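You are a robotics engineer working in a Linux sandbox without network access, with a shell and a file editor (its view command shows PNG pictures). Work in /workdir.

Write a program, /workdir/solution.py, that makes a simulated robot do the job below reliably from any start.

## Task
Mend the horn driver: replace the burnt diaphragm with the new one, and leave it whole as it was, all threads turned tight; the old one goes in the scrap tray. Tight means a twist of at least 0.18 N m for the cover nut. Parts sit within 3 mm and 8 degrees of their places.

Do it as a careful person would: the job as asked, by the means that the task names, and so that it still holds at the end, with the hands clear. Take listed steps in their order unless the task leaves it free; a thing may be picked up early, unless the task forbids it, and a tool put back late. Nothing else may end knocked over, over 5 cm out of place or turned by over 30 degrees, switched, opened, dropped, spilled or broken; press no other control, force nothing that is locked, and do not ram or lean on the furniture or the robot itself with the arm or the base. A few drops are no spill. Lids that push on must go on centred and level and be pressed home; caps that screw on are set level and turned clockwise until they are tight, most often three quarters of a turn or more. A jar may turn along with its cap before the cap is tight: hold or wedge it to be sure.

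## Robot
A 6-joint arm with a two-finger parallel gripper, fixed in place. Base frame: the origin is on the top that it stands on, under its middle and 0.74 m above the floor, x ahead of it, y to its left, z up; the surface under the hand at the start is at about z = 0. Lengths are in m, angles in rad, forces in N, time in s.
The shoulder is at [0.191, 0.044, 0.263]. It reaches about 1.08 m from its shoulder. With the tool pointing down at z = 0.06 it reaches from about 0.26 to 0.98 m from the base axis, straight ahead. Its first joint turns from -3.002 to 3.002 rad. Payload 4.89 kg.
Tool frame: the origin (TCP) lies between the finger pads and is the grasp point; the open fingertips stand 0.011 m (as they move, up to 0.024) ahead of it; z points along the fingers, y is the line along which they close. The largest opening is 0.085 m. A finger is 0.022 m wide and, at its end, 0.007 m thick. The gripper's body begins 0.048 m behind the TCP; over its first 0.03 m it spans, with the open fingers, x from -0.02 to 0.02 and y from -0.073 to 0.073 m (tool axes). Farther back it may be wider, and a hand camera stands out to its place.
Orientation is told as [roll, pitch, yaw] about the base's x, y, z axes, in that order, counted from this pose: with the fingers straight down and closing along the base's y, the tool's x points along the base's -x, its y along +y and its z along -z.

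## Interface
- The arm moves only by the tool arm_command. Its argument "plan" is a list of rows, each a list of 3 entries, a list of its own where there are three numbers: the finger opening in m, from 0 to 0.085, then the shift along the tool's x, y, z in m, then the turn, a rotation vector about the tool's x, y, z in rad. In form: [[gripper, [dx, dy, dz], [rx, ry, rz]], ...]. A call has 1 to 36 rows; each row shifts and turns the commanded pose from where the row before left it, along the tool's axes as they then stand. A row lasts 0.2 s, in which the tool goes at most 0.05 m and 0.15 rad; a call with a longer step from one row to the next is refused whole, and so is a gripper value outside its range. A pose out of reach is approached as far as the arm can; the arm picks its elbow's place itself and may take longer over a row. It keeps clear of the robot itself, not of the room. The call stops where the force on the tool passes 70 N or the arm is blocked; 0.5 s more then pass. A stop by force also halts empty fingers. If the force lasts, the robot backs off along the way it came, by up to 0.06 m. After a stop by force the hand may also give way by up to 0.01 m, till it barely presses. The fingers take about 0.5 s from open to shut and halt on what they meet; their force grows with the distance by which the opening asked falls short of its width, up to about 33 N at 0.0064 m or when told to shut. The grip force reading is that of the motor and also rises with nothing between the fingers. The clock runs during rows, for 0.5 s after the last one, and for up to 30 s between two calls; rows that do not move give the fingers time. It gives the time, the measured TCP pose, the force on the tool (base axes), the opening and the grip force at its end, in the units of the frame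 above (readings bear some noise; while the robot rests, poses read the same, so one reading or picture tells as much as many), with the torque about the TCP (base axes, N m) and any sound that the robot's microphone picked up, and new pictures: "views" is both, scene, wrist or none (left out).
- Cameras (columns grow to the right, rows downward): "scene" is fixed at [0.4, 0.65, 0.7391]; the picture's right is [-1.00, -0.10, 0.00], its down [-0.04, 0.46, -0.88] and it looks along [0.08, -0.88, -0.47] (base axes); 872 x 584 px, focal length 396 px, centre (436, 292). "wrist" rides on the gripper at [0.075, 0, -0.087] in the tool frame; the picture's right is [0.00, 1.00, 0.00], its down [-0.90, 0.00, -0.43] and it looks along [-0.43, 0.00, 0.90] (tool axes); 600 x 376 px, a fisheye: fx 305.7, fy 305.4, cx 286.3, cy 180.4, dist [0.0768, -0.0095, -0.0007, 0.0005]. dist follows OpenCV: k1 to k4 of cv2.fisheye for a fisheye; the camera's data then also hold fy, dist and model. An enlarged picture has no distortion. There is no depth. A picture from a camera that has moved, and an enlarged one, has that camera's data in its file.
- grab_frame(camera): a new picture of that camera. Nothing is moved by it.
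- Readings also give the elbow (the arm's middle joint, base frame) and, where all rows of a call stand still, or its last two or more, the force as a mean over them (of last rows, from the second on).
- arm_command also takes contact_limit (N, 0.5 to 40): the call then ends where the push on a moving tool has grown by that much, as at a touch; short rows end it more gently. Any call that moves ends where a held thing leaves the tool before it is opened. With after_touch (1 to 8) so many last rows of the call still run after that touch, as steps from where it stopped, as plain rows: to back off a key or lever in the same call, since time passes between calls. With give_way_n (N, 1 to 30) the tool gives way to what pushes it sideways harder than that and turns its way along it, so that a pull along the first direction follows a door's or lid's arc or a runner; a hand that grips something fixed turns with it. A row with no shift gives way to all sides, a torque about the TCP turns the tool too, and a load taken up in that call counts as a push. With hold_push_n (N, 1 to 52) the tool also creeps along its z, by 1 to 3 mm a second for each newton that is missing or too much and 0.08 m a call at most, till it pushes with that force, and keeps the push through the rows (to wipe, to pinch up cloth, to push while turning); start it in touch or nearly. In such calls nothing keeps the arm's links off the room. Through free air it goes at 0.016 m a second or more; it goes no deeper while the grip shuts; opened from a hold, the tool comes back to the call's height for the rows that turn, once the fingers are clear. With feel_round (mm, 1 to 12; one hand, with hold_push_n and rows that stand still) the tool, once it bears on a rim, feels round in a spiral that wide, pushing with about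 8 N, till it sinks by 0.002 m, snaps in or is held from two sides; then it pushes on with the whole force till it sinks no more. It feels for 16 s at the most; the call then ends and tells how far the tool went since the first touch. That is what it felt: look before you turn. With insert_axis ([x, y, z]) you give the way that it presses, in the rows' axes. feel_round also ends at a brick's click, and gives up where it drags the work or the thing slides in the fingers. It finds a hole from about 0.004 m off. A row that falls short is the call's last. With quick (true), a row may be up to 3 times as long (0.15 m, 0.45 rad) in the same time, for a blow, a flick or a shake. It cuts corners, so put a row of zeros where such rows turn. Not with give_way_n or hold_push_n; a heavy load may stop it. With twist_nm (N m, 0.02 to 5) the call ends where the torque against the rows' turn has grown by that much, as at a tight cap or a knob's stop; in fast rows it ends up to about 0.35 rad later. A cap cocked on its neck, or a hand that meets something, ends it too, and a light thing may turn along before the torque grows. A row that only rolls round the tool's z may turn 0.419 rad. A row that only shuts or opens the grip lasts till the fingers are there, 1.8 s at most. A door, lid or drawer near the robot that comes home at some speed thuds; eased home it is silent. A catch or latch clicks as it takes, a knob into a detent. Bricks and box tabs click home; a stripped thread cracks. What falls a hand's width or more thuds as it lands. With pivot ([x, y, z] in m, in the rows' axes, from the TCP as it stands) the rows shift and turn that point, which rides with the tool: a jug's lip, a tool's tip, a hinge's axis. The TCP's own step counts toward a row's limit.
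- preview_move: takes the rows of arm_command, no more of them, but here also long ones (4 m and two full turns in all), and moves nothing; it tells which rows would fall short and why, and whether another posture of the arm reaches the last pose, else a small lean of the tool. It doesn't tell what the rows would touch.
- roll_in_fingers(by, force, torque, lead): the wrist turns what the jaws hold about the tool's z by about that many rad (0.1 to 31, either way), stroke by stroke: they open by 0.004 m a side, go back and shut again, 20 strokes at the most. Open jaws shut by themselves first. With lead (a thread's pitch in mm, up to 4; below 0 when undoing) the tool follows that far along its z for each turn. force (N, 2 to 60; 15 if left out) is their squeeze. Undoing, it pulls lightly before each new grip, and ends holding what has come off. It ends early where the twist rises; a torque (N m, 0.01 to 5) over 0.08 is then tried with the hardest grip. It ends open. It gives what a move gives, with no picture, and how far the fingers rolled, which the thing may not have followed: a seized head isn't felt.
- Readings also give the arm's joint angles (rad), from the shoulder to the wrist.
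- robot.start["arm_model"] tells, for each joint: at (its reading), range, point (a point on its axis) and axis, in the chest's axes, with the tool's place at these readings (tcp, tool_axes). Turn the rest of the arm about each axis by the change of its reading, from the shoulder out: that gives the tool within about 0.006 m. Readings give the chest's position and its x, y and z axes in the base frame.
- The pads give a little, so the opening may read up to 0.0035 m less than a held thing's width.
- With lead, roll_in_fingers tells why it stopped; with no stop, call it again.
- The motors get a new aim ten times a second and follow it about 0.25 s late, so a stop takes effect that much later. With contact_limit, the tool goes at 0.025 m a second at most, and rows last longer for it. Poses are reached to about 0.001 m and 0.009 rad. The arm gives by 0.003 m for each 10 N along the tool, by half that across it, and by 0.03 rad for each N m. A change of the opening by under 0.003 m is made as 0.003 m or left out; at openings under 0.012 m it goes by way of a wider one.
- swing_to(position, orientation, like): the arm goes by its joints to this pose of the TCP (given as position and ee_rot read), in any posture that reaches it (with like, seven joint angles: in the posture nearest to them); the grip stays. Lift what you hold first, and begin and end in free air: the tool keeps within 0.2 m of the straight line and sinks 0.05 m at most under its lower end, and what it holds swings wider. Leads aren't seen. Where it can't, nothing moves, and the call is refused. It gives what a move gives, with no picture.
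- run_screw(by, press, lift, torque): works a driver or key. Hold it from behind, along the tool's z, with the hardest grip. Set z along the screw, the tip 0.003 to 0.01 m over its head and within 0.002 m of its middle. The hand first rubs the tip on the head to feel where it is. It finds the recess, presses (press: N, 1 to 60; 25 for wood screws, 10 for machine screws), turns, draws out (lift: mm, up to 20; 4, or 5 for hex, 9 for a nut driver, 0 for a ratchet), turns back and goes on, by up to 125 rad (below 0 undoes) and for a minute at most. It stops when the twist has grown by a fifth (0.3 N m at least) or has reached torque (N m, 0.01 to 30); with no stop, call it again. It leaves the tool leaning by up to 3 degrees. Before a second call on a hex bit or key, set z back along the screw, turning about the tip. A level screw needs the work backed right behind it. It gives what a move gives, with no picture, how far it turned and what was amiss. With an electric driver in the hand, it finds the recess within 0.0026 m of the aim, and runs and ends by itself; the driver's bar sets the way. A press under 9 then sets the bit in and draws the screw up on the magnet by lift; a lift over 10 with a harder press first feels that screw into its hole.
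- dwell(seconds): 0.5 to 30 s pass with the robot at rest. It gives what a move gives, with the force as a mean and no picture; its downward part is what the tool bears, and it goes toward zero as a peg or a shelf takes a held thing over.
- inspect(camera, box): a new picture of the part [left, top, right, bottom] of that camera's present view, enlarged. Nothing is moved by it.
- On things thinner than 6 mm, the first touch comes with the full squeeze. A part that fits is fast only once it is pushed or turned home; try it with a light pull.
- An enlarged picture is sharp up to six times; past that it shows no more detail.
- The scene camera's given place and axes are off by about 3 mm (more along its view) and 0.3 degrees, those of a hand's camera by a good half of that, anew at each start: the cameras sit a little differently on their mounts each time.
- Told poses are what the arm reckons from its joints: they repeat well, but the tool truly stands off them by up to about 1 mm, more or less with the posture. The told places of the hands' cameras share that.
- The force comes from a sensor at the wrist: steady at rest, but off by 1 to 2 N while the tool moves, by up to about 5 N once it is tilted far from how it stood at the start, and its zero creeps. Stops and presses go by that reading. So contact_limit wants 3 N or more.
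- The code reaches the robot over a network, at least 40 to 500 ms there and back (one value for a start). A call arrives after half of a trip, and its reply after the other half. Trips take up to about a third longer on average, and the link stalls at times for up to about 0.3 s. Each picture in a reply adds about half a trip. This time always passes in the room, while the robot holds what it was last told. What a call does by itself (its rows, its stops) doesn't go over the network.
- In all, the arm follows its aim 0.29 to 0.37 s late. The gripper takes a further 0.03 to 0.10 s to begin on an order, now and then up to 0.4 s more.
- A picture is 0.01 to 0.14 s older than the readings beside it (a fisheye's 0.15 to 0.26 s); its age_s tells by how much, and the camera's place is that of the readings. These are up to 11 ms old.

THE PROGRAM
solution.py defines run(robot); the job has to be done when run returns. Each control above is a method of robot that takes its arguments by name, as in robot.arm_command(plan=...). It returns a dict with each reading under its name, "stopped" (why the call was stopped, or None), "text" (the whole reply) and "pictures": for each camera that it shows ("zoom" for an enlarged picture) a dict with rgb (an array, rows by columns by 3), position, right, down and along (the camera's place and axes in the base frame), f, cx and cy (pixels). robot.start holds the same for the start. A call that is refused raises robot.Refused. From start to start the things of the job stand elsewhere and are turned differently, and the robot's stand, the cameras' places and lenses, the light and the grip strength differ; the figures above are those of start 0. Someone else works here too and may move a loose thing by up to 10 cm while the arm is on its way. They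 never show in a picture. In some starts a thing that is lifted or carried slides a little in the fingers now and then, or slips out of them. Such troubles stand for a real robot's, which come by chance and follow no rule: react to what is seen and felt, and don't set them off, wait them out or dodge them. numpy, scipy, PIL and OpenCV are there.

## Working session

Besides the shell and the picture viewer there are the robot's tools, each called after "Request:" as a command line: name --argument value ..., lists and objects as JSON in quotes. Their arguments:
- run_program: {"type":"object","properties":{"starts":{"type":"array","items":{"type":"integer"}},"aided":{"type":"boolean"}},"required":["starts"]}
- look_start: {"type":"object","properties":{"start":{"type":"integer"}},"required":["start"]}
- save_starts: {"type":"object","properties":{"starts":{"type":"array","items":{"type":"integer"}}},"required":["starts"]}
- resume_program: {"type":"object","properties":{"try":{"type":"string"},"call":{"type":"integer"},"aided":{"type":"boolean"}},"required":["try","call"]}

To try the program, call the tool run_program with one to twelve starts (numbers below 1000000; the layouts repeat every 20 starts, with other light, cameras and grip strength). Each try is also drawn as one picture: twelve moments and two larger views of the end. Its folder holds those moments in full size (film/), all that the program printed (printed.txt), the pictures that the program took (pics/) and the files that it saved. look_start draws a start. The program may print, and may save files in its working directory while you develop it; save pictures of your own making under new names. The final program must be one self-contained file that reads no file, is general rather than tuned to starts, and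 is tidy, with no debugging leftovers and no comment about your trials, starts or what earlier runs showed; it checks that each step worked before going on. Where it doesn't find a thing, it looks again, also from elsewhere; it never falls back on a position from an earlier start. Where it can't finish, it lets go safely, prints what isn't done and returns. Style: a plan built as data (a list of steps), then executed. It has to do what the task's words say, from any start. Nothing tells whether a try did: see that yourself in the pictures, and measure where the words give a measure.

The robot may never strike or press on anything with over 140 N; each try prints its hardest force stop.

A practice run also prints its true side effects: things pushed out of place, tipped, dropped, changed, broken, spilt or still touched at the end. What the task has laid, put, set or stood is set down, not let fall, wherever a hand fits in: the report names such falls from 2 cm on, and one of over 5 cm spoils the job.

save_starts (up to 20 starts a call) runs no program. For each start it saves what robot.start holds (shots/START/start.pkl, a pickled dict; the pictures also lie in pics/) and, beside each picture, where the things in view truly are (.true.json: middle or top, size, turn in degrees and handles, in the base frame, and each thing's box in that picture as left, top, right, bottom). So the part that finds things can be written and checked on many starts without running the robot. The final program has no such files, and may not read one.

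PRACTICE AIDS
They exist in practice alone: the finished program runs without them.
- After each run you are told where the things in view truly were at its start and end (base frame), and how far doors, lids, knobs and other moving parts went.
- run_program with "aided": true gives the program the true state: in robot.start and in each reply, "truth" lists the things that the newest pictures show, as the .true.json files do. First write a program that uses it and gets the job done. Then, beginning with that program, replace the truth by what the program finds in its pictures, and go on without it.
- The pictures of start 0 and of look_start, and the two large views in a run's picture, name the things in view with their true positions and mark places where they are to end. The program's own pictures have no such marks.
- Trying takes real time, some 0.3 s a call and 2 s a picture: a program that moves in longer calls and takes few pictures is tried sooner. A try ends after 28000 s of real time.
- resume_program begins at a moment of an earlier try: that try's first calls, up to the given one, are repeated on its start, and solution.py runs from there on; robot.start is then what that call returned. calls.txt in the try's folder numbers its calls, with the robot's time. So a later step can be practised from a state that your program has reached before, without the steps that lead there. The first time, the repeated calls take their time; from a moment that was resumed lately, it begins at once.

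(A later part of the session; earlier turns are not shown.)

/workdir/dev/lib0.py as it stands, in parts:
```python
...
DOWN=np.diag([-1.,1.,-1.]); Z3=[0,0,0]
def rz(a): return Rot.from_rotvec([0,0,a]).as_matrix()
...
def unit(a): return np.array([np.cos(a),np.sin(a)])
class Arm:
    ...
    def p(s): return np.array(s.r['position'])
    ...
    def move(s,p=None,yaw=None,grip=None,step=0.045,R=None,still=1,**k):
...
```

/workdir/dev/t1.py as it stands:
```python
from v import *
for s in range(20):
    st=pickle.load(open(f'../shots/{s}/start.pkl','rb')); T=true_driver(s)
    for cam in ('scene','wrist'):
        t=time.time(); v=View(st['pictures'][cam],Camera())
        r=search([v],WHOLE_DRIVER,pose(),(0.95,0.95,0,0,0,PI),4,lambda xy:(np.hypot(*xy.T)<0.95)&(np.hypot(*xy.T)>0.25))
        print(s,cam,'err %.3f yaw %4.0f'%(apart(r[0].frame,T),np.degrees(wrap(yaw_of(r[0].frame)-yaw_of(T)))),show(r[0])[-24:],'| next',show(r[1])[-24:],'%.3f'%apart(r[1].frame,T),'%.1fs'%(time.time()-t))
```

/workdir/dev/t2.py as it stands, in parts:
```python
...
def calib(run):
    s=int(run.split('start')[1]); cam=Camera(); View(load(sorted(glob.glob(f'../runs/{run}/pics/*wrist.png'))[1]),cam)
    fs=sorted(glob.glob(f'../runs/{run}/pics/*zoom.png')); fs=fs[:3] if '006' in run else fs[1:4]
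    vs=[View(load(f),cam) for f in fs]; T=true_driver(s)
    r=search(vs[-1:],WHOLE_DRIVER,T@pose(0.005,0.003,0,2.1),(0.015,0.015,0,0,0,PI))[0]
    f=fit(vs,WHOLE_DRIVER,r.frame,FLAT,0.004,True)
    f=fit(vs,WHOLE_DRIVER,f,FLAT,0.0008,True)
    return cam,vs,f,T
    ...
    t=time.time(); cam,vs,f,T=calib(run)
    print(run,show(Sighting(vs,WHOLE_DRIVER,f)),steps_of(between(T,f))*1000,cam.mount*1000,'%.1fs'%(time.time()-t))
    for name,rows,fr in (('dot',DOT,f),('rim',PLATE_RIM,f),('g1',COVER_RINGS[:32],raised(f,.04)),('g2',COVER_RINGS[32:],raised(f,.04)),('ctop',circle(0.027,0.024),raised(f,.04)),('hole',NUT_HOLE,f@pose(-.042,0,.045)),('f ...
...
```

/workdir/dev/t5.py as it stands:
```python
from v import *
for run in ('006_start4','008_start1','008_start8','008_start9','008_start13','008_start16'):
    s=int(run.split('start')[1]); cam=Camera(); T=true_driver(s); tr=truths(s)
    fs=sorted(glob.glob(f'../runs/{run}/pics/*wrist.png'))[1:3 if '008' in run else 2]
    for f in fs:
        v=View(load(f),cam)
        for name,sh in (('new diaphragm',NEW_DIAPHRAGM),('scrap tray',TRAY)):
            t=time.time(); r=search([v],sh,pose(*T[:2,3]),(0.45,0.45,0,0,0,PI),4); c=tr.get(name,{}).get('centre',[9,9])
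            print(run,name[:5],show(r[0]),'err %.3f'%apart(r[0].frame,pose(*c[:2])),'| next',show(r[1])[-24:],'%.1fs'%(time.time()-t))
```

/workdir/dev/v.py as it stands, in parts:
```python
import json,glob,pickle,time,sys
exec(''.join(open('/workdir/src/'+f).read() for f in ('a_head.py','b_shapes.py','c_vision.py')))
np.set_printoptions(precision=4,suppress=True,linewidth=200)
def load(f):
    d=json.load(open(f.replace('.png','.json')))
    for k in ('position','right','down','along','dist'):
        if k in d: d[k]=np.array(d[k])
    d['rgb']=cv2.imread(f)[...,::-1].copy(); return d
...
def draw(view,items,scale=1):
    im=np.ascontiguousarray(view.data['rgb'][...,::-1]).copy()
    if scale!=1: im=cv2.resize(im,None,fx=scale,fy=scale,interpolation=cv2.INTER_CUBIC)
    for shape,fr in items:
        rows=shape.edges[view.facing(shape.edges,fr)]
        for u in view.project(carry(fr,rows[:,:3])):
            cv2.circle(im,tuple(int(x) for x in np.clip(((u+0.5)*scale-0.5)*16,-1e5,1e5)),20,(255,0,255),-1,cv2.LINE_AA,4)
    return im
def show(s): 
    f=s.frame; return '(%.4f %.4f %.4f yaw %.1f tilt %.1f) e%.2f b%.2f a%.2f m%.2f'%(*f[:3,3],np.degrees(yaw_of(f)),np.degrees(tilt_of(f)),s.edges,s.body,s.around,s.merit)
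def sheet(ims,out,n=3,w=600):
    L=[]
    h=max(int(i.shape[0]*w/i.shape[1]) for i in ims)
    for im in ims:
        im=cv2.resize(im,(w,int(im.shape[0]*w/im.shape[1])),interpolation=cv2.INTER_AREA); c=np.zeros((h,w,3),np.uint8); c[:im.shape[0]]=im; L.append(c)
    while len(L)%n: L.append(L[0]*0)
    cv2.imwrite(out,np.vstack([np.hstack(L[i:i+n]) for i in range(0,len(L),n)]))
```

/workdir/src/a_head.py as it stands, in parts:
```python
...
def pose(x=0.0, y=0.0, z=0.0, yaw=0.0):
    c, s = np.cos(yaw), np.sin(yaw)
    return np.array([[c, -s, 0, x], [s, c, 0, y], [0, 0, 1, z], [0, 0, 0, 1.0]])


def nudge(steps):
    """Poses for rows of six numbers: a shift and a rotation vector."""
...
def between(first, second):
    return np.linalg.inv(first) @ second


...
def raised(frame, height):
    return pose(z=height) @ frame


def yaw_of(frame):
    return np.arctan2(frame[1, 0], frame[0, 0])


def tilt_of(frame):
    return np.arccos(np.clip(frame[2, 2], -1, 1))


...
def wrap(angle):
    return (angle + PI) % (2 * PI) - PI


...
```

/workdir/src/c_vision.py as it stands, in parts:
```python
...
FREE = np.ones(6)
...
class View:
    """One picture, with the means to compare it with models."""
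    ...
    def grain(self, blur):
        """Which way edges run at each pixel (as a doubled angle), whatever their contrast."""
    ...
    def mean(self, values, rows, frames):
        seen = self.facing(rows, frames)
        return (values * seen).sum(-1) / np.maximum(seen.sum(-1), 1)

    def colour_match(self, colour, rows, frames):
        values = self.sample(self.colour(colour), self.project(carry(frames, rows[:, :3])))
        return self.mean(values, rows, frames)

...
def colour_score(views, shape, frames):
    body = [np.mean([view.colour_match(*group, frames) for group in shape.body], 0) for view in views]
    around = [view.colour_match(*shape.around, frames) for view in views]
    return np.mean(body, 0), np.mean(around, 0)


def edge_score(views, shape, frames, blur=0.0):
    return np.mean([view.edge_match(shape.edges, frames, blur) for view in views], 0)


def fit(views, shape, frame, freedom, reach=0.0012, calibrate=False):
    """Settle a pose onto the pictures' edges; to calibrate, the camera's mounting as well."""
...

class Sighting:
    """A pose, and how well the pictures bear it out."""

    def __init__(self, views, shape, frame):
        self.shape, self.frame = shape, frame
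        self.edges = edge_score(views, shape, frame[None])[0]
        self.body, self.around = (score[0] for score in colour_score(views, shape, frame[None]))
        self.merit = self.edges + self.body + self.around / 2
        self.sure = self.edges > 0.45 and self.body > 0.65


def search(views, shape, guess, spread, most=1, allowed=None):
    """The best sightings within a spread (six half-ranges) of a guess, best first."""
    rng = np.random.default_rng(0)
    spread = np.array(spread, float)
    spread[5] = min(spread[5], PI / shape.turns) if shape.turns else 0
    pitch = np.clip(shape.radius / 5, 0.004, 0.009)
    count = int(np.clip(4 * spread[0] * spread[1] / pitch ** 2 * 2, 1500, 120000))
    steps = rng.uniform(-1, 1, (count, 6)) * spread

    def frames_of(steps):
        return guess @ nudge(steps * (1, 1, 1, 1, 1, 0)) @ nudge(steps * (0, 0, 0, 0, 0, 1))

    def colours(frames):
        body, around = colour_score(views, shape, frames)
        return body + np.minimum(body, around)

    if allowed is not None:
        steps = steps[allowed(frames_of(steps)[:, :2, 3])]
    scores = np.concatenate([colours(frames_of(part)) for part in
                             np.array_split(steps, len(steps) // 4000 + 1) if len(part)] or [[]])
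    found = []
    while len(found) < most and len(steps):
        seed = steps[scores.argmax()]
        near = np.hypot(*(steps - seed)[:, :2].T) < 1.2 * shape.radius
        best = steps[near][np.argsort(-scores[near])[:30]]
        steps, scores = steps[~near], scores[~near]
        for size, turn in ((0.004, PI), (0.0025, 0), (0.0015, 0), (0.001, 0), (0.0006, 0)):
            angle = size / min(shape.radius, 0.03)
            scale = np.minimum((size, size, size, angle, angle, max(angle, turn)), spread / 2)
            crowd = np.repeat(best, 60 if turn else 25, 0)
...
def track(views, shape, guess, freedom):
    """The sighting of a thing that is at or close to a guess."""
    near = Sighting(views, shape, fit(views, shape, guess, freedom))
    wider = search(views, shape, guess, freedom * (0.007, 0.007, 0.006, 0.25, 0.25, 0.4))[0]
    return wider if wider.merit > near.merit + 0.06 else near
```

```bash
cd /workdir/src && python3 - <<'E'
s=open('c_vision.py').read()
s=s.replace("""    body = [np.mean([view.colour_match(*group, frames) for group in shape.body], 0) for view in views]
    around = [view.colour_match(*shape.around, frames) for view in views]
    return np.mean(body, 0), np.mean(around, 0)
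""","""    \"\"\"How well a shape's own colours match, the first above all, and how well those around it.\"\"\"
    *body, around = (np.mean([view.colour_match(*group, frames) for view in views], 0)
                     for group in shape.body + [shape.around])
    return body[0] * (1 + np.mean(body[1:] or body, 0)) / 2, around
""")
open('c_vision.py','w').write(s)
E
cd ../dev; python3 t5.py | grep new; python3 t1.py | grep scene | cut -c1-90; cat > t6.py <<'E'
from t2 import *
cam,vs,f,T=calib('006_start4')
def V(n,run='006_start4'): return View(load(f'../runs/{run}/pics/{n:03d}_zoom.png'),cam)
def tool(v):
    C=np.eye(4); C[:3,:3]=np.array([[0,1,0],[-0.9,0,-0.43],[-0.43,0,0.9]]).T; C[:3,:3]=Rotation.from_matrix(C[:3,:3]).as_matrix(); C[:3,3]=(0.075,0,-0.087)
    return v.told@np.linalg.inv(C)
v=V(175); g=tool(v)@FLIP@pose(z=-0.0228); ims=[]
for gg in (g,g@pose(yaw=0.1)):
    s=Sighting([v],NEW_DIAPHRAGM,fit([v],NEW_DIAPHRAGM,gg,FREE)); print(show(s)); ims.append(draw(v,[(NEW_DIAPHRAGM,s.frame)]))
s=track([v],NEW_DIAPHRAGM,g,FREE); print(show(s)); ims.append(draw(v,[(NEW_DIAPHRAGM,s.frame)]))
ims.append(cv2.cvtColor((np.linalg.norm(v.grain(0),axis=2)*255).astype(np.uint8),cv2.COLOR_GRAY2BGR))
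for f in ('008_start13/pics/006_wrist.png','008_start16/pics/002_wrist.png'): ims.append(cv2.imread('../runs/'+f))
sheet(ims,'/tmp/g1.png',3,600)
E
python3 t6.py
```

```text
006_start4 new d (0.2145 -0.8166 0.0000 yaw 28.0 tilt 0.0) e0.64 b0.83 a0.99 m1.97 err 0.003 | next  e0.13 b0.48 a0.58 m0.90 1.8s
008_start1 new d (0.5953 -0.2681 0.0000 yaw -2.9 tilt 0.0) e0.64 b0.94 a0.98 m2.07 err 0.002 | next  e0.27 b0.50 a0.37 m0.95 1.6s
008_start1 new d (0.3890 0.0958 0.0000 yaw -54.9 tilt 0.0) e0.15 b0.47 a0.60 m0.92 err 0.416 | next  e0.15 b0.49 a0.42 m0.84 1.5s
008_start8 new d (0.3722 -0.5320 0.0000 yaw -126.8 tilt 0.0) e0.66 b0.94 a1.00 m2.10 err 0.002 | next  e0.17 b0.78 a0.38 m1.14 1.4s
008_start8 new d (0.2079 -0.5888 0.0000 yaw 139.7 tilt 0.0) e0.25 b0.49 a0.37 m0.93 err 0.172 | next  e0.17 b0.45 a0.51 m0.87 1.6s
008_start9 new d (0.4199 -0.5370 0.0000 yaw 47.0 tilt 0.0) e0.16 b0.82 a0.39 m1.17 err 0.417 | next  e0.26 b0.50 a0.50 m1.01 1.6s
008_start9 new d (0.0046 -0.5924 0.0000 yaw -85.5 tilt 0.0) e0.65 b0.73 a0.96 m1.86 err 0.002 | next  e0.23 b0.49 a0.35 m0.90 1.7s
008_start13 new d (0.6264 0.0372 0.0000 yaw -29.3 tilt 0.0) e0.16 b0.89 a0.39 m1.25 err 0.448 | next  e0.43 b0.49 a0.04 m0.94 1.5s
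008_start13 new d (0.3359 -0.2991 0.0000 yaw -62.7 tilt 0.0) e0.63 b0.79 a0.96 m1.90 err 0.003 | next  e0.19 b0.44 a0.58 m0.92 1.4s
008_start16 new d (0.2465 0.5750 0.0000 yaw -158.2 tilt 0.0) e0.62 b0.97 a0.96 m2.08 err 0.003 | next  e0.26 b0.64 a0.47 m1.13 1.5s
008_start16 new d (0.2509 0.5807 0.0000 yaw -158.2 tilt 0.0) e0.62 b0.84 a0.73 m1.82 err 0.005 | next  e0.15 b0.47 a0.59 m0.91 1.5s
0 scene err 0.005 yaw    0  e0.34 b0.78 a0.86 m1.54 | next  e0.21 b0.67 a0.43 m1.10 0.215 
1 scene err 0.001 yaw  120  e0.65 b0.75 a0.98 m1.89 | next  e0.14 b0.67 a0.46 m1.03 0.371 
2 scene err 0.005 yaw    0  e0.77 b0.85 a1.00 m2.12 | next  e0.12 b0.74 a0.25 m0.98 0.328 
3 scene err 0.002 yaw    0  e0.68 b0.72 a1.00 m1.90 | next  e0.08 b0.66 a0.33 m0.91 0.504 
4 scene err 0.005 yaw   -0  e0.78 b0.94 a1.00 m2.22 | next  e0.14 b0.64 a0.58 m1.08 0.206 
5 scene err 0.004 yaw   -0  e0.65 b0.78 a0.96 m1.91 | next  e0.13 b0.67 a0.54 m1.07 0.362 
6 scene err 0.002 yaw    0  e0.75 b0.92 a1.00 m2.17 | next  e0.10 b0.67 a0.45 m0.99 0.315 
7 scene err 0.003 yaw    0  e0.72 b0.88 a1.00 m2.10 | next  e0.29 b0.73 a0.34 m1.19 0.311 
8 scene err 0.002 yaw   -0  e0.82 b0.95 a1.00 m2.27 | next  e0.14 b0.82 a0.52 m1.23 0.247 
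9 scene err 0.004 yaw    0  e0.69 b0.70 a1.00 m1.90 | next  e0.21 b0.71 a0.54 m1.19 0.239 
10 scene err 0.004 yaw   -0  e0.78 b0.95 a1.00 m2.23 | next  e0.33 b0.78 a0.42 m1.32 0.301
11 scene err 0.003 yaw    0  e0.78 b0.82 a1.00 m2.11 | next  e0.10 b0.65 a0.58 m1.04 0.219
12 scene err 0.004 yaw    0  e0.73 b0.86 a1.00 m2.09 | next  e0.05 b0.65 a0.79 m1.09 0.186
13 scene err 0.003 yaw   -0  e0.60 b0.73 a0.96 m1.80 | next  e0.24 b0.71 a0.46 m1.18 0.291
14 scene err 0.011 yaw    0  e0.55 b0.85 a0.96 m1.88 | next  e0.25 b0.74 a0.42 m1.19 0.302
15 scene err 0.002 yaw    0  e0.66 b0.67 a1.00 m1.83 | next  e0.06 b0.66 a0.42 m0.93 0.396
16 scene err 0.001 yaw   -0  e0.82 b0.85 a1.00 m2.16 | next  e0.09 b0.66 a0.46 m0.98 0.405
17 scene err 0.002 yaw    0  e0.76 b0.84 a1.00 m2.10 | next e-0.00 b0.66 a0.46 m0.89 1.524
18 scene err 0.001 yaw    0  e0.65 b0.77 a1.00 m1.92 | next  e0.06 b0.67 a0.42 m0.93 0.420
19 scene err 0.003 yaw    1  e0.72 b0.78 a1.00 m2.01 | next  e0.09 b0.67 a0.38 m0.94 0.438
(0.2387 -0.6006 0.0532 yaw 179.6 tilt 1.2) e0.52 b0.87 a0.00 m1.40
(0.2388 -0.6006 0.0531 yaw -174.8 tilt 1.0) e0.78 b0.95 a0.00 m1.74
(0.2407 -0.6009 0.0588 yaw -174.6 tilt 14.1) e0.44 b0.95 a0.29 m1.54
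```

View /tmp/g1.png

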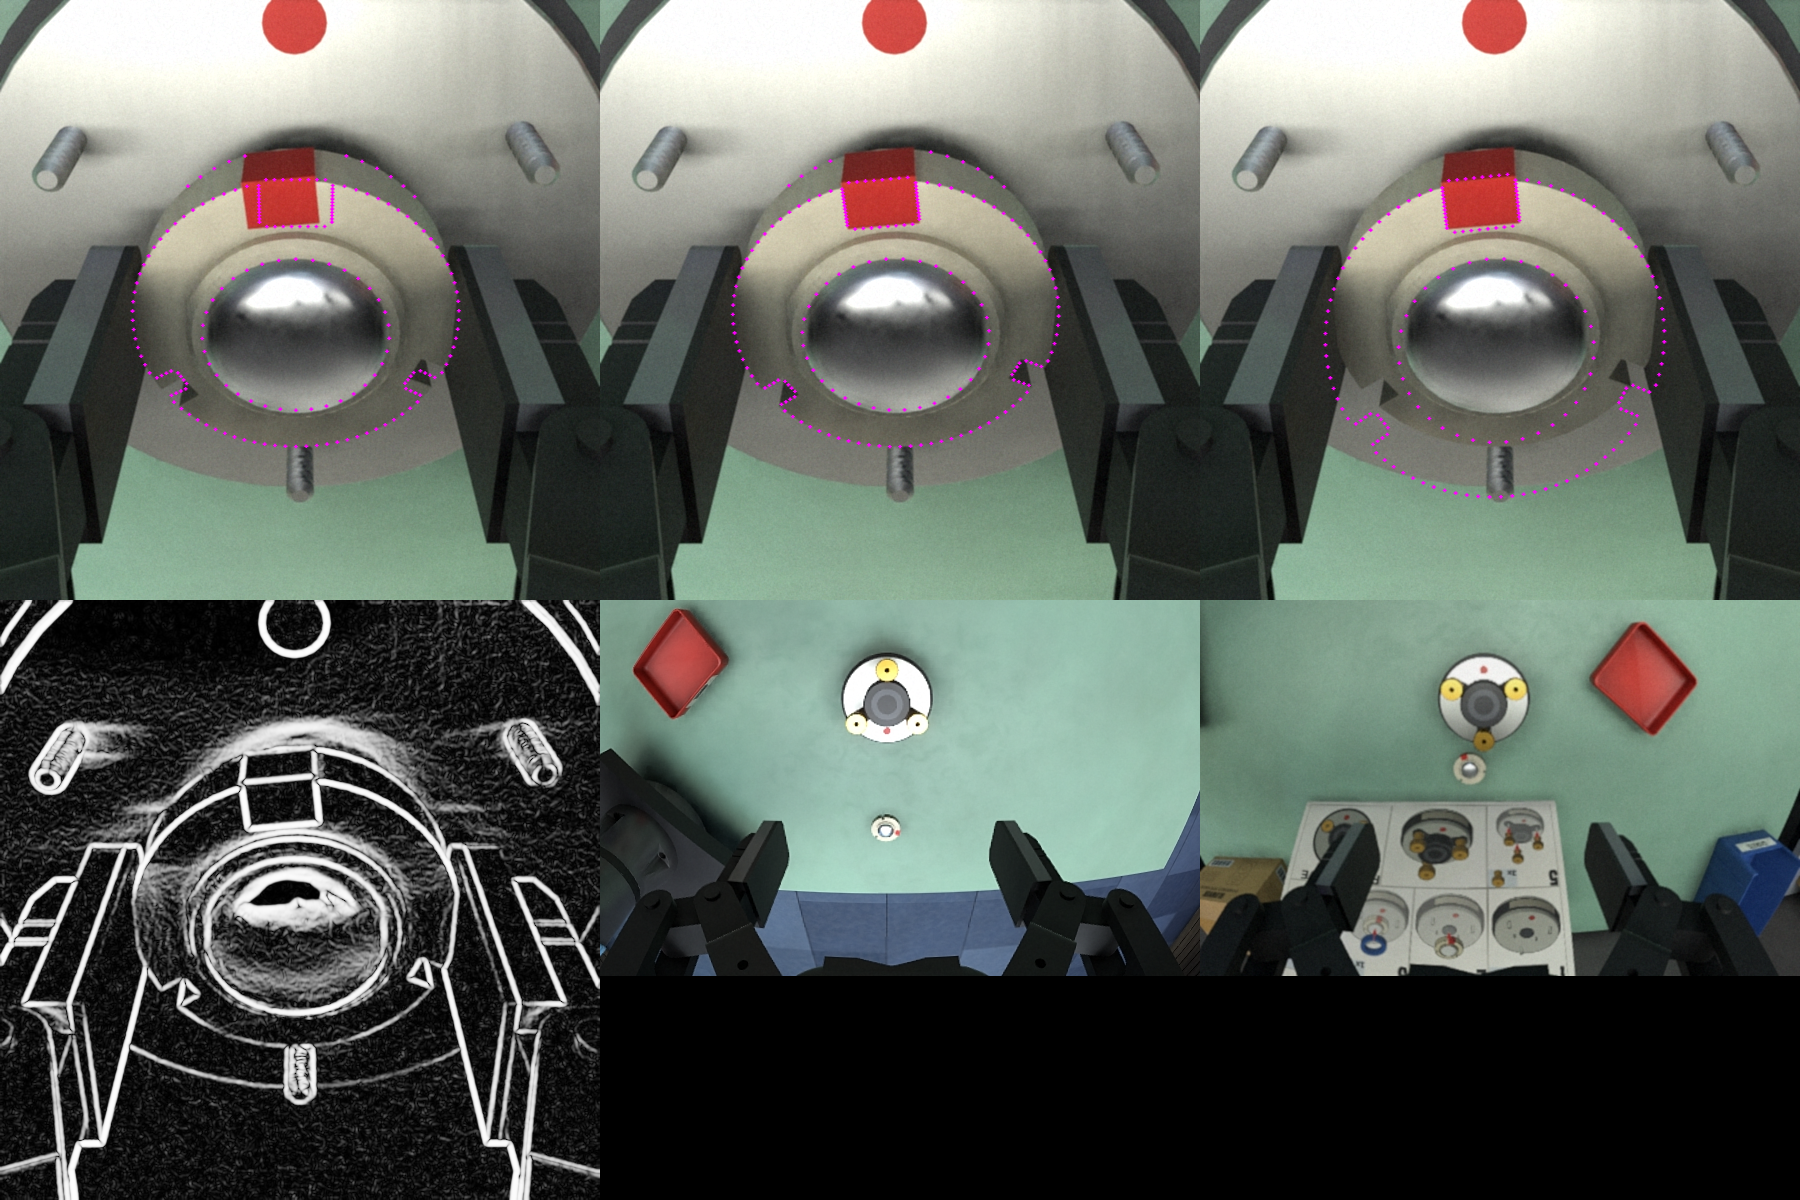

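```bash
cd /workdir/src && python3 - <<'E'
s=open('c_vision.py').read()
i=s.index('class Sighting')
s=s[:i]+'''class Sighting:
    """A pose settled onto the pictures, and how well they bear it out."""

    def __init__(self, views, shape, frame, freedom):
        frame = fit(views, shape, frame, freedom)
        if shape.turns and freedom[5]:
            turned = frame @ nudge(np.outer(np.linspace(-0.3, 0.3, 121), (0, 0, 0, 0, 0, 1)))
            gain = edge_score(views, shape, turned)
            if gain.max() > gain[60] + 0.04:
                frame = fit(views, shape, turned[gain.argmax()], freedom)
        self.shape, self.frame = shape, frame
        self.edges = edge_score(views, shape, frame[None])[0]
        self.body, self.around = (score[0] for score in colour_score(views, shape, frame[None]))
        self.merit = self.edges + self.body / 2 + self.around / 8
        self.sure = self.edges > 0.5 and self.body > 0.45


def search(views, shape, guess, spread, most=1, allowed=None):
    """The best sightings within a spread (six half-ranges) of a guess, best first."""
    rng = np.random.default_rng(0)
    spread = np.array(spread, float)
    spread[5] = min(spread[5], PI / shape.turns) if shape.turns else 0
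    pitch = np.clip(shape.radius / 5, 0.004, 0.009)
    steps = rng.uniform(-1, 1, (int(np.clip(8 * spread[0] * spread[1] / pitch ** 2, 3000, 1e5)), 6))
    steps *= spread

    def frames_of(steps):
        return guess @ nudge(steps * (1, 1, 1, 1, 1, 0)) @ nudge(steps * (0, 0, 0, 0, 0, 1))

    def merits(steps, blur):
        frames = frames_of(steps)
        body, around = colour_score(views, shape, frames)
        if blur is None:
            return body + np.minimum(body, around)
        return edge_score(views, shape, frames, blur) + body / 2 + around / 8

    if allowed is not None:
        steps = steps[allowed(frames_of(steps)[:, :2, 3])]
    first_blur = None if spread[0] > 0.06 else 0.0015
    scores = np.concatenate([merits(steps[i:i + 3000], first_blur)
                             for i in range(0, len(steps), 3000)] + [[]])
    found = []
    while len(found) < most and len(steps):
        near = np.hypot(*(steps - steps[scores.argmax()])[:, :2].T) < min(1.2 * shape.radius, spread[0])
        best = steps[near][np.argsort(-scores[near])[:40]]
        steps, scores = steps[~near], scores[~near]
        for size, turn in ((0.003, PI), (0.002, 0), (0.0014, 0), (0.001, 0), (0.0006, 0)):
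            angle = size / min(shape.radius, 0.03)
            scale = np.minimum((size, size, size, angle, angle, max(angle, turn)), spread / 2)
            crowd = np.repeat(best, 50 if turn else 25, 0)
            crowd = np.vstack([best, crowd + rng.normal(size=crowd.shape) * scale])
            crowd[:, 5] = wrap(crowd[:, 5] * shape.turns) / max(shape.turns, 1)
            crowd = np.clip(crowd, -spread, spread)
            best = crowd[np.argsort(-merits(crowd, size / 2))[:40]]
        found.append(Sighting(views, shape, frames_of(best[0]), spread > 0))
    return sorted(found, key=lambda sighting: -sighting.merit)


def track(views, shape, guess, freedom):
    """The sighting of a thing that is at or close to a guess."""
    near = Sighting(views, shape, guess, freedom)
    wider = search(views, shape, guess, freedom * (0.007, 0.007, 0.006, 0.25, 0.25, 0.4), 2)[0]
    return wider if wider.merit > near.merit + 0.04 else near


'''
open('c_vision.py','w').write(s)
E
cd ../dev; sed -i 's/show(Sighting(vs,WHOLE_DRIVER,f))/show(Sighting(vs,WHOLE_DRIVER,f,FLAT))/' t2.py; cat > t7.py <<'E'
from t2 import *
cam,vs,f,T=calib('006_start4')
def V(n,run='006_start4'): return View(load(f'../runs/{run}/pics/{n:03d}_zoom.png'),cam)
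def tool(v):
    C=np.eye(4); C[:3,:3]=np.array([[0,1,0],[-0.9,0,-0.43],[-0.43,0,0.9]]).T; C[:3,:3]=Rotation.from_matrix(C[:3,:3]).as_matrix(); C[:3,3]=(0.075,0,-0.087)
    return v.told@np.linalg.inv(C)
cases=[(92,NUT,pose(.12,-.681)),(96,COVER,raised(T,.04)),(104,COVER,-0.0293),(116,RING,raised(T,.05)),(125,RING,-0.022),(145,BURNT_DIAPHRAGM,-0.0224),(169,NEW_DIAPHRAGM,-0.0224),(175,NEW_DIAPHRAGM,-0.0224),(178,NEW_DIAPHRAGM,-0.0224),(183,NEW_DIAPHRAGM,raised(T,.04)),(1204,COVER,-0.0293),(1221,NUT,-0.0455)]
rng=np.random.default_rng(1)
for n,sh,g in cases:
    v=V(n) if n<1000 else V(n-1000,'007_start4'); t=time.time()
    if np.isscalar(g): g=tool(v)@FLIP@pose(z=g)
    ref=track([v],sh,g,FREE); o=[]
    for i in range(8):
        r=track([v],sh,ref.frame@nudge(rng.uniform(-1,1,6)*(.005,.005,.004,.15,.2,.3)),FREE)
        d=between(ref.frame,r.frame); o.append('%.1f/%.1f/%.2f'%(np.linalg.norm(d[:3,3])*1e3,np.degrees(tilt_of(d)+abs(yaw_of(d))*(sh.turns>0)),r.edges))
    print(n,show(ref)[-40:],' '.join(o),'%.1fs'%((time.time()-t)/9))
E
python3 t7.py;  python3 t5.py | cut -c1-130 | grep new; python3 t1.py | grep scene | cut -c1-90
```

```text
92 w -0.0 tilt 1.2) e0.83 b1.00 a0.85 m1.44 0.1/0.0/0.83 0.0/0.1/0.85 0.1/0.0/0.83 0.0/0.1/0.82 0.1/0.1/0.82 0.1/0.1/0.84 0.0/0.0/0.84 0.0/0.0/0.82 0.4s
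96 -179.7 tilt 0.3) e0.70 b1.00 a0.07 m1.20 0.0/0.0/0.70 0.0/0.0/0.70 0.0/0.0/0.70 0.0/0.0/0.70 0.0/0.0/0.70 0.0/0.0/0.70 0.0/0.0/0.70 0.0/0.0/0.70 0.8s
104 -179.8 tilt 0.3) e0.64 b1.00 a0.54 m1.21 0.0/0.0/0.64 0.0/0.0/0.64 0.0/0.0/0.64 0.0/0.0/0.64 0.0/0.0/0.64 0.0/0.0/0.64 0.0/0.0/0.64 0.0/0.0/0.64 0.8s
116  180.0 tilt 0.3) e0.94 b1.00 a1.00 m1.57 0.0/0.0/0.94 0.0/0.0/0.94 0.0/0.0/0.94 0.0/0.0/0.94 0.0/0.0/0.94 0.0/0.1/0.94 0.0/0.0/0.94 0.0/0.0/0.94 0.6s
125 -179.8 tilt 0.4) e0.75 b1.00 a1.00 m1.38 0.0/0.0/0.74 0.0/0.0/0.72 0.0/0.0/0.73 0.0/0.0/0.73 0.0/0.0/0.74 0.0/0.0/0.73 0.0/0.0/0.74 0.0/0.0/0.73 0.6s
145 -179.7 tilt 0.8) e0.71 b0.95 a1.00 m1.31 0.0/0.0/0.71 0.0/0.0/0.71 0.0/0.0/0.71 0.0/0.0/0.71 0.0/0.0/0.71 0.0/0.0/0.71 0.0/0.0/0.71 0.0/0.0/0.71 0.7s
169 w 27.6 tilt 0.4) e0.85 b0.95 a0.83 m1.43 0.0/0.0/0.85 0.0/0.0/0.85 0.0/0.0/0.85 0.0/0.0/0.85 0.0/0.0/0.85 0.0/0.0/0.85 0.0/0.0/0.85 0.0/0.0/0.85 0.7s
175 -174.8 tilt 1.0) e0.78 b0.95 a0.00 m1.26 0.0/0.0/0.78 0.0/0.0/0.78 0.0/0.0/0.78 0.0/0.0/0.78 0.0/0.0/0.78 0.0/0.0/0.78 0.0/0.0/0.78 0.0/0.0/0.78 0.7s
178 173.8 tilt 11.2) e0.79 b0.95 a0.00 m1.27 0.0/0.0/0.79 0.0/0.0/0.79 0.0/0.0/0.79 0.0/0.0/0.79 0.0/0.0/0.79 0.0/0.0/0.79 0.0/0.0/0.79 0.0/0.0/0.79 0.7s
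183 -179.1 tilt 0.4) e0.92 b0.95 a0.00 m1.39 0.0/0.0/0.92 0.0/0.0/0.92 0.0/0.0/0.92 0.0/0.0/0.92 0.0/0.0/0.92 0.0/0.0/0.92 0.0/0.0/0.92 0.0/0.0/0.92 0.7s
1204 -179.7 tilt 0.3) e0.61 b1.00 a0.30 m1.15 0.0/0.0/0.61 0.0/0.0/0.61 0.0/0.0/0.61 0.0/0.0/0.61 0.0/0.0/0.61 0.0/0.0/0.61 0.0/0.0/0.61 0.0/0.0/0.61 0.7s
1221 -180.0 tilt 0.4) e0.86 b1.00 a1.00 m1.48 0.0/0.0/0.86 0.0/0.0/0.84 0.1/0.0/0.85 0.0/0.0/0.87 0.0/0.1/0.84 0.0/0.0/0.84 0.0/0.0/0.84 0.0/0.0/0.85 0.3s
006_start4 new d (0.2145 -0.8166 0.0000 yaw 28.0 tilt 0.0) e0.64 b0.83 a1.00 m1.18 err 0.003 | next  e0.26 b0.50 a0.00 m0.51 2.0s
008_start1 new d (0.5953 -0.2681 0.0000 yaw -3.0 tilt 0.0) e0.64 b0.94 a0.98 m1.23 err 0.002 | next  e0.27 b0.50 a0.37 m0.56 2.1s
008_start1 new d (0.6417 -0.1385 0.0000 yaw -118.1 tilt 0.0) e0.23 b0.46 a0.29 m0.49 err 0.136 | next  e0.19 b0.42 a0.62 m0.48 1.8
008_start8 new d (0.3721 -0.5320 0.0000 yaw -126.9 tilt 0.0) e0.66 b0.94 a1.00 m1.25 err 0.002 | next  e0.17 b0.78 a0.38 m0.61 1.7
008_start8 new d (0.2055 -0.5882 0.0000 yaw 136.5 tilt 0.0) e0.28 b0.49 a0.41 m0.57 err 0.174 | next  e0.19 b0.36 a0.62 m0.45 1.8s
008_start9 new d (0.4263 -0.5404 0.0000 yaw 66.0 tilt 0.0) e0.23 b0.79 a0.36 m0.67 err 0.423 | next  e0.27 b0.50 a0.50 m0.58 1.7s
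008_start9 new d (0.0046 -0.5923 0.0000 yaw -85.5 tilt 0.0) e0.65 b0.74 a0.95 m1.14 err 0.002 | next  e0.23 b0.49 a0.35 m0.52 1.6s
008_start13 new d (0.8938 0.1855 0.0000 yaw 91.8 tilt 0.0) e0.43 b0.49 a0.05 m0.68 err 0.742 | next  e0.20 b0.83 a0.36 m0.66 1.9s
008_start13 new d (0.3359 -0.2991 0.0000 yaw -62.7 tilt 0.0) e0.63 b0.79 a0.96 m1.15 err 0.003 | next  e0.21 b0.42 a0.62 m0.50 1.7
008_start16 new d (0.2464 0.5750 0.0000 yaw -158.2 tilt 0.0) e0.62 b0.98 a0.96 m1.23 err 0.003 | next  e0.28 b0.62 a0.40 m0.64 1.8
008_start16 new d (0.2509 0.5807 0.0000 yaw -158.2 tilt 0.0) e0.62 b0.84 a0.73 m1.13 err 0.005 | next  e0.19 b0.44 a0.62 m0.48 1.6
0 scene err 0.005 yaw    0  e0.34 b0.78 a0.86 m0.83 | next  e0.21 b0.67 a0.43 m0.60 0.215 
1 scene err 0.001 yaw  120  e0.65 b0.75 a0.98 m1.15 | next  e0.14 b0.67 a0.46 m0.53 0.371 
2 scene err 0.005 yaw    0  e0.77 b0.85 a1.00 m1.32 | next  e0.11 b0.67 a0.38 m0.49 0.384 
3 scene err 0.002 yaw    0  e0.68 b0.72 a1.00 m1.16 | next  e0.09 b0.66 a0.33 m0.46 0.509 
4 scene err 0.005 yaw   -0  e0.78 b0.94 a1.00 m1.38 | next  e0.20 b0.58 a0.50 m0.55 0.196 
5 scene err 0.004 yaw   -0  e0.65 b0.78 a0.96 m1.16 | next  e0.18 b0.67 a0.33 m0.56 0.281 
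6 scene err 0.002 yaw    0  e0.75 b0.92 a1.00 m1.33 | next  e0.19 b0.58 a0.43 m0.54 0.315 
7 scene err 0.003 yaw    0  e0.72 b0.88 a1.00 m1.28 | next  e0.29 b0.72 a0.33 m0.69 0.310 
8 scene err 0.002 yaw   -0  e0.82 b0.95 a1.00 m1.42 | next  e0.30 b0.71 a0.33 m0.69 0.242 
9 scene err 0.004 yaw   -0  e0.69 b0.70 a1.00 m1.17 | next  e0.32 b0.62 a0.33 m0.67 0.249 
10 scene err 0.004 yaw   -0  e0.78 b0.95 a1.00 m1.38 | next  e0.34 b0.78 a0.42 m0.78 0.302
11 scene err 0.003 yaw    0  e0.78 b0.82 a1.00 m1.32 | next  e0.18 b0.67 a0.29 m0.55 0.407
12 scene err 0.004 yaw    0  e0.73 b0.86 a1.00 m1.29 | next  e0.18 b0.64 a0.49 m0.56 0.363
13 scene err 0.003 yaw   -0  e0.60 b0.73 a0.96 m1.08 | next  e0.25 b0.71 a0.45 m0.66 0.291
14 scene err 0.011 yaw    0  e0.55 b0.85 a0.96 m1.09 | next  e0.28 b0.72 a0.38 m0.69 0.301
15 scene err 0.002 yaw    0  e0.66 b0.67 a1.00 m1.12 | next  e0.09 b0.60 a0.46 m0.44 0.375
16 scene err 0.001 yaw   -0  e0.82 b0.85 a1.00 m1.37 | next  e0.10 b0.67 a0.42 m0.49 0.401
17 scene err 0.002 yaw    0  e0.76 b0.84 a1.00 m1.30 | next e-0.00 b0.67 a0.45 m0.39 1.524
18 scene err 0.001 yaw    0  e0.65 b0.77 a1.00 m1.16 | next  e0.06 b0.67 a0.42 m0.45 0.405
19 scene err 0.003 yaw    1  e0.72 b0.78 a1.00 m1.24 | next  e0.09 b0.67 a0.38 m0.47 0.438
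```

```bash
cd /workdir; cat runs/00[5-8]*/printed.txt | grep -E '^      ' | grep -vE 'yaw .* tilt' | sed 's/[-0-9.]\+/N/g' | cut -c1-260 | sort | uniq -c | sort -rn | head -12; head -8 runs/008_start3/printed.txt | cut -c1-330; cd dev; cat > e8.py <<'E'
def run(robot):
    a=Arm(robot); a.log=lambda *x,**k:None
    def pv(p,yaw=0):
        R=rz(yaw)@DOWN; r=robot.preview_move(plan=[[0.05,[float(x) for x in a.cR.T@(np.array(p)-a.cp)],[float(x) for x in Rot.from_matrix(a.cR.T@R).as_rotvec()]]]); return r
    if a.p[2]<0.34: a.move([*a.p[:2],0.34])
    r0=np.hypot(*a.p[:2]); a0=np.arctan2(a.p[1],a.p[0])
    for t in np.linspace(a0,-1.25,5)[1:]: a.move([*(r0*unit(t)),0.34],still=0)
    a.move([0.2,-0.55,0.34]); a.move([0.2,-0.55,0.14])
    r=pv([0.1,-0.55,0.03]); print({k:v for k,v in r.items()}); r=pv([1.2,-0.55,0.03]); print(r); print(pv([-0.1,-0.5,0.03])['text'])
    good=pv([0.1,-0.55,0.1])['text']
    for y in np.arange(-0.3,-0.91,-0.1): print('%.1f'%y,''.join('.' if 'short' not in (t:=pv([x,y,0.03])['text']) or t[:25]==good[:25] else 'X' for x in np.arange(-0.2,0.31,0.05)))
E
cat lib0.py e8.py > ../solution.py
```

```text
     12       stopped in row N: the force on the tool changed by as much as was asked; the commanded pose now lies on the row's line, as far along as the tool got
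      2       out of reach, approached as far as the arm can: row N (row N: the arm would meet the robot's body; short by N m and N rad)
      1       the tool went since the first touch: [N, N, N] | stopped in row N: it sank and bears again, or is held from two sides; the commanded pose is now the measured one
      1       stopped in row N: the torque grew by the amount asked; the commanded pose is now the measured one
      1       stopped in row N: the held thing left the tool; the commanded pose is now the measured one
      1            ~~~~~~~~~~~~^^
      1            ~~~~~~^^^^^^^^^^^^^^^^^^^^^^^^^^^^^^^^^^^^^^^^^^^^^^^^^^^^^^^^^^^^^^^
      1                            ~~~~~~~^^^^^^^^^^^^^^
      1                                  ~~~~^^^^^^^^^^^^^^^^^^^^^^^^^^^^^^^^^^^
1 arm_ t 0.9 p [-0.2964, -0.7143, 0.438] rot [0.002, 0.0, 0.002] F [0.3, -0.2, 0.2] T [0.02, 0.04, 0.01] gap 0.0851 ff 0.1 q6 -2.204
      out of reach, approached as far as the arm can: row 1 (row 1: the arm would meet the robot's body; short by 0.039 m and 0.0 rad)
2 grab
3 zoom
4 arm_ t 7.0 p [-0.2967, -0.714, 0.4387] rot [-0.005, -0.001, -3.136] F [0.19, -0.09, -0.13] T [-0.01, 0.01, 0.0] gap 0.0851 ff 0.0 q6 0.935
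5 grab
6 arm_ t 8.1 p [-0.2967, -0.714, 0.4387] rot [-0.005, -0.001, -3.135] F [0.1, 0.0, -0.2] T [0.0, 0.0, 0.0] gap 0.0851 ff 0.1 q6 0.934
      out of reach, approached as far as the arm can: row 1 (row 1: the arm would meet the robot's body; short by 0.023 m and 0.122 rad)
```

Request:
run_program --starts '[3]' --aided true

```text
start 3: the program ran to its end; ended at 13 s after 87 calls; force stops 0; side effects: none; picture: runs/010_start3/film.png
truly, at the start (base frame, m): new diaphragm middle [0.31, -0.507, 0.009], turned -95.0 degrees; driver cover middle [0.2, -0.6, 0.052], turned -90.0 degrees; cover nut middle [0.232, -0.6, 0.06], turned -90.0 degrees; cover nut middle [0.169, -0.564, 0.06], turned -90.0 degrees; cover nut middle [0.169, -0.636, 0.06], turned -90.0 degrees; scrap top [0.195, -0.264, 0.004], turned -105.0 degrees
truly, at the end (base frame, m): new diaphragm middle [0.31, -0.507, 0.009], turned -95.0 degrees; driver cover middle [0.2, -0.6, 0.052], turned -90.0 degrees; cover nut middle [0.232, -0.6, 0.06], turned -90.0 degrees; cover nut middle [0.169, -0.564, 0.06], turned -90.0 degrees; cover nut middle [0.169, -0.636, 0.06], turned -90.0 degrees; scrap top [0.195, -0.264, 0.004], turned -105.0 degrees
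{'stopped': None, 'text': 'every row is in reach', 'every row is in reach': '', 'truth': [{'name': 'new diaphragm', 'centre': [0.31, -0.507, 0.009], 'size': [0.048, 0.048, 0.018], 'yaw': -95.0, 'tilt': 0, 'foot_top_z': [0.0, 0.018]}, {'name': 'driver cover', 'centre': [0.2, -0.6, 0.052], 'size': [0.097, 0.084, 0.024], 'yaw': -90.0, 'tilt': 0, 'foot_top_z': [0.04, 0.064]}, {'name': 'cover nut', 'centre': [0.232, -0.6, 0.06], 'size': [0.026, 0.026, 0.031], 'yaw': -90.0, 'tilt': 0, 'foot_top_z': [0.045, 0.076]}, {'name': 'cover nut', 'centre': [0.169, -0.564, 0.06], 'size': [0.026, 0.026, 0.031], 'yaw': -90.0, 'tilt': 0, 'foot_top_z': [0.045, 0.076]}, {'name': 'cover nut', 'centre': [0.169, -0.636, 0.06], 'size': [0.026, 0.026, 0.031], 'yaw': -90.0, 'tilt': 0, 'foot_top_z': [0.045, 0.076]}, {'name': 'scrap', 'top': [0.195, -0.264, 0.004], 'size': [0.124, 0.104], 'yaw': -105.0}], 'pictures': {}}
{'stopped': None, 'text': "would fall short: row 1 (row 1: the arm would meet the robot's body; short by 1.006 m and 0.0 rad; no clear posture reaches the last pose from here)", 'would fall short': "row 1 (row 1: the arm would meet the robot's body; short by 1.006 m and 0.0 rad; no clear posture reaches the last pose from here)", 'truth': [{'name': 'new diaphragm', 'centre': [0.31, -0.507, 0.009], 'size': [0.048, 0.048, 0.018], 'yaw': -95.0, 'tilt': 0, 'foot_top_z': [0.0, 0.018]}, {'name': 'driver cover', 'centre': [0.2, -0.6, 0.052], 'size': [0.097, 0.084, 0.024], 'yaw': -90.0, 'tilt': 0, 'foot_top_z': [0.04, 0.064]}, {'name': 'cover nut', 'centre': [0.232, -0.6, 0.06], 'size': [0.026, 0.026, 0.031], 'yaw': -90.0, 'tilt': 0, 'foot_top_z': [0.045, 0.076]}, {'name': 'cover nut', 'centre': [0.169, -0.564, 0.06], 'size': [0.026, 0.026, 0.031], 'yaw': -90.0, 'tilt': 0, 'foot_top_z': [0.045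, 0.076]}, {'name': 'cover nut', 'centre': [0.169, -0.636, 0.06], 'size': [0.026, 0.026, 0.031], 'yaw': -90.0, 'tilt': 0, 'foot_top_z': [0.045, 0.076]}, {'name': 'scrap', 'top': [0.195, -0.264, 0.004], 'size': [0.124, 0.104], 'yaw': -105.0}], 'pictures': {}}
would fall short: row 1 (row 1: joint 3 at its end (1 is at the shoulder); short by 0.195 m and 0.0 rad; no clear posture reaches the last pose from here; it does with the tool turned by [-0.367, 0.367, 0.0] rad about the base axes)
-0.3 ...........
-0.4 ...........
-0.5 ...........
-0.6 ...........
-0.7 ...........
-0.8 ...........
-0.9 ...........
```

```bash
cd /workdir; head -12 runs/010_start3/calls.txt | cut -c1-250; python3 - <<'E'
import pickle,numpy as np
for s in range(20):
    d=pickle.load(open(f'shots/{s}/start.pkl','rb')); m=d['arm_model']
    print(s,d['position'],d['ee_rot'][2],d['joint angles'],d['chest position'],m['point'][0],np.round(d['chest axes'][0],2),d['elbow'])
E
```

```text
1 0.9 s arm_command
2 1.9 s arm_command
3 2.8 s arm_command
4 3.8 s arm_command
5 4.7 s arm_command
6 5.7 s arm_command
7 5.8 s preview_move
8 5.9 s preview_move
9 6.0 s preview_move
10 6.0 s preview_move
11 6.2 s preview_move
12 6.2 s preview_move
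0 [0.31, -0.3247, 0.2676] 0.002 [-1.248, -0.152, 0.0, 2.182, 2.03, 1.573, -1.25] [0.0001, -0.0001, 0.263] [0.06, 0.0, 0.0] [1. 0. 0.] [0.0459, 0.0632, 0.6831]
1 [0.3652, -0.2537, 0.2743] 0.0 [-1.037, -0.194, 0.0, 2.196, 2.0, 1.573, -1.037] [0.0, 0.0002, 0.263] [0.06, 0.0, 0.0] [1. 0. 0.] [0.0241, 0.074, 0.6799]
2 [0.4827, -0.3095, 0.3076] 0.0 [-0.89, 0.093, 0.0, 1.834, 1.927, 1.571, -0.89] [-0.0002, 0.0001, 0.2629] [0.06, 0.0, 0.0] [1. 0. 0.] [0.0899, -0.0259, 0.686]
3 [-0.3006, -0.7156, 0.4391] 0.002 [-2.204, 0.874, 0.0, 0.314, 1.189, 1.571, -2.208] [-0.0001, -0.0, 0.263] [0.06, 0.0, 0.0] [ 1. -0.  0.] [-0.128, -0.2669, 0.5351]
4 [0.3592, -0.34, 0.3434] 0.003 [-1.154, -0.108, 0.0, 1.937, 1.826, 1.566, -1.155] [0.0002, -0.0, 0.263] [0.06, 0.0, 0.0] [1. 0. 0.] [0.0481, 0.0449, 0.6861]
5 [0.4341, -0.0474, 0.3106] 0.0 [-0.489, -0.291, 0.0, 2.168, 1.88, 1.571, -0.489] [-0.0002, -0.0, 0.2631] [0.06, 0.0, 0.0] [ 1. -0.  0.] [-0.045, 0.0639, 0.6701]
6 [0.1935, -0.5189, 0.2808] 0.0 [-1.571, 0.145, 0.0, 1.848, 1.993, 1.571, -1.573] [-0.0001, -0.0001, 0.263] [0.06, 0.0, 0.0] [1. 0. 0.] [0.0671, -0.061, 0.6838]
7 [0.3116, -0.4236, 0.2719] -0.002 [-1.311, 0.052, 0.0, 1.976, 2.03, 1.571, -1.307] [-0.0001, -0.0002, 0.2628] [0.06, 0.0, 0.0] [1. 0. 0.] [0.073, -0.0198, 0.687]
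8 [0.3313, -0.5346, 0.3074] 0.0 [-1.326, 0.267, 0.0, 1.625, 1.892, 1.571, -1.326] [-0.0001, -0.0001, 0.263] [0.06, 0.0, 0.0] [1. 0. 0.] [0.0941, -0.107, 0.6729]
9 [0.4924, -0.2596, 0.2512] 0.0 [-0.81, 0.105, 0.0, 1.977, 2.082, 1.573, -0.808] [-0.0, 0.0001, 0.2631] [0.06, 0.0, 0.0] [1. 0. 0.] [0.0959, -0.0269, 0.6861]
10 [0.3438, -0.4499, 0.3573] 0.0 [-1.262, 0.077, 0.0, 1.719, 1.796, 1.571, -1.262] [-0.0001, -0.0, 0.2629] [0.06, 0.0, 0.0] [1. 0. 0.] [0.0769, -0.029, 0.6869]
11 [0.2158, -0.5402, 0.3245] 0.0 [-1.531, 0.169, 0.0, 1.7, 1.869, 1.571, -1.531] [-0.0, -0.0002, 0.2629] [0.06, 0.0, 0.0] [1. 0. 0.] [0.0701, -0.0711, 0.6821]
12 [0.2221, -0.487, 0.2525] 0.0 [-1.513, 0.124, 0.0, 1.953, 2.077, 1.571, -1.513] [-0.0001, -0.0001, 0.2629] [0.06, 0.0, 0.0] [1. 0. 0.] [0.07, -0.052, 0.6851]
13 [0.4829, -0.2361, 0.3489] 0.0 [-0.791, -0.033, 0.0, 1.854, 1.82, 1.571, -0.789] [0.0001, -0.0, 0.2632] [0.06, 0.0, 0.0] [1. 0. 0.] [0.0551, 0.0151, 0.6879]
14 [0.4218, -0.1164, 0.3581] 0.0 [-0.672, -0.312, 0.0, 2.056, 1.744, 1.571, -0.672] [0.0002, -0.0001, 0.263] [0.06, 0.0, 0.0] [1. 0. 0.] [-0.038, 0.0872, 0.6672]
15 [-0.3039, -0.7139, 0.4401] 0.0 [-2.21, 0.876, 0.0, 0.309, 1.185, 1.571, -2.21] [-0.0, 0.0001, 0.2631] [0.06, 0.0, 0.0] [ 1. -0.  0.] [-0.1291, -0.266, 0.5351]
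16 [-0.0268, 0.527, 0.3443] 0.0 [1.482, 0.091, 0.0, 1.738, 1.827, 1.571, 1.482] [0.0001, -0.0, 0.263] [0.06, 0.0, 0.0] [ 1. -0.  0.] [0.0561, 0.039, 0.6859]
17 [-0.077, -0.772, 0.3273] 0.0 [-1.918, 0.721, 0.0, 0.883, 1.604, 1.571, -1.918] [-0.0, 0.0002, 0.263] [0.06, 0.0, 0.0] [ 1. -0.  0.] [-0.029, -0.2659, 0.5821]
18 [-0.2451, -0.7361, 0.4402] 0.0 [-2.133, 0.846, 0.0, 0.365, 1.211, 1.571, -2.133] [-0.0001, -0.0001, 0.2629] [0.06, 0.0, 0.0] [ 1. -0.  0.] [-0.104, -0.2731, 0.544]
19 [-0.1504, -0.7613, 0.2652] 0.0 [-2.011, 0.756, 0.0, 0.981, 1.738, 1.571, -2.011] [0.0001, 0.0001, 0.2629] [0.06, 0.0, 0.0] [ 1. -0.  0.] [-0.058, -0.267, 0.572]
```

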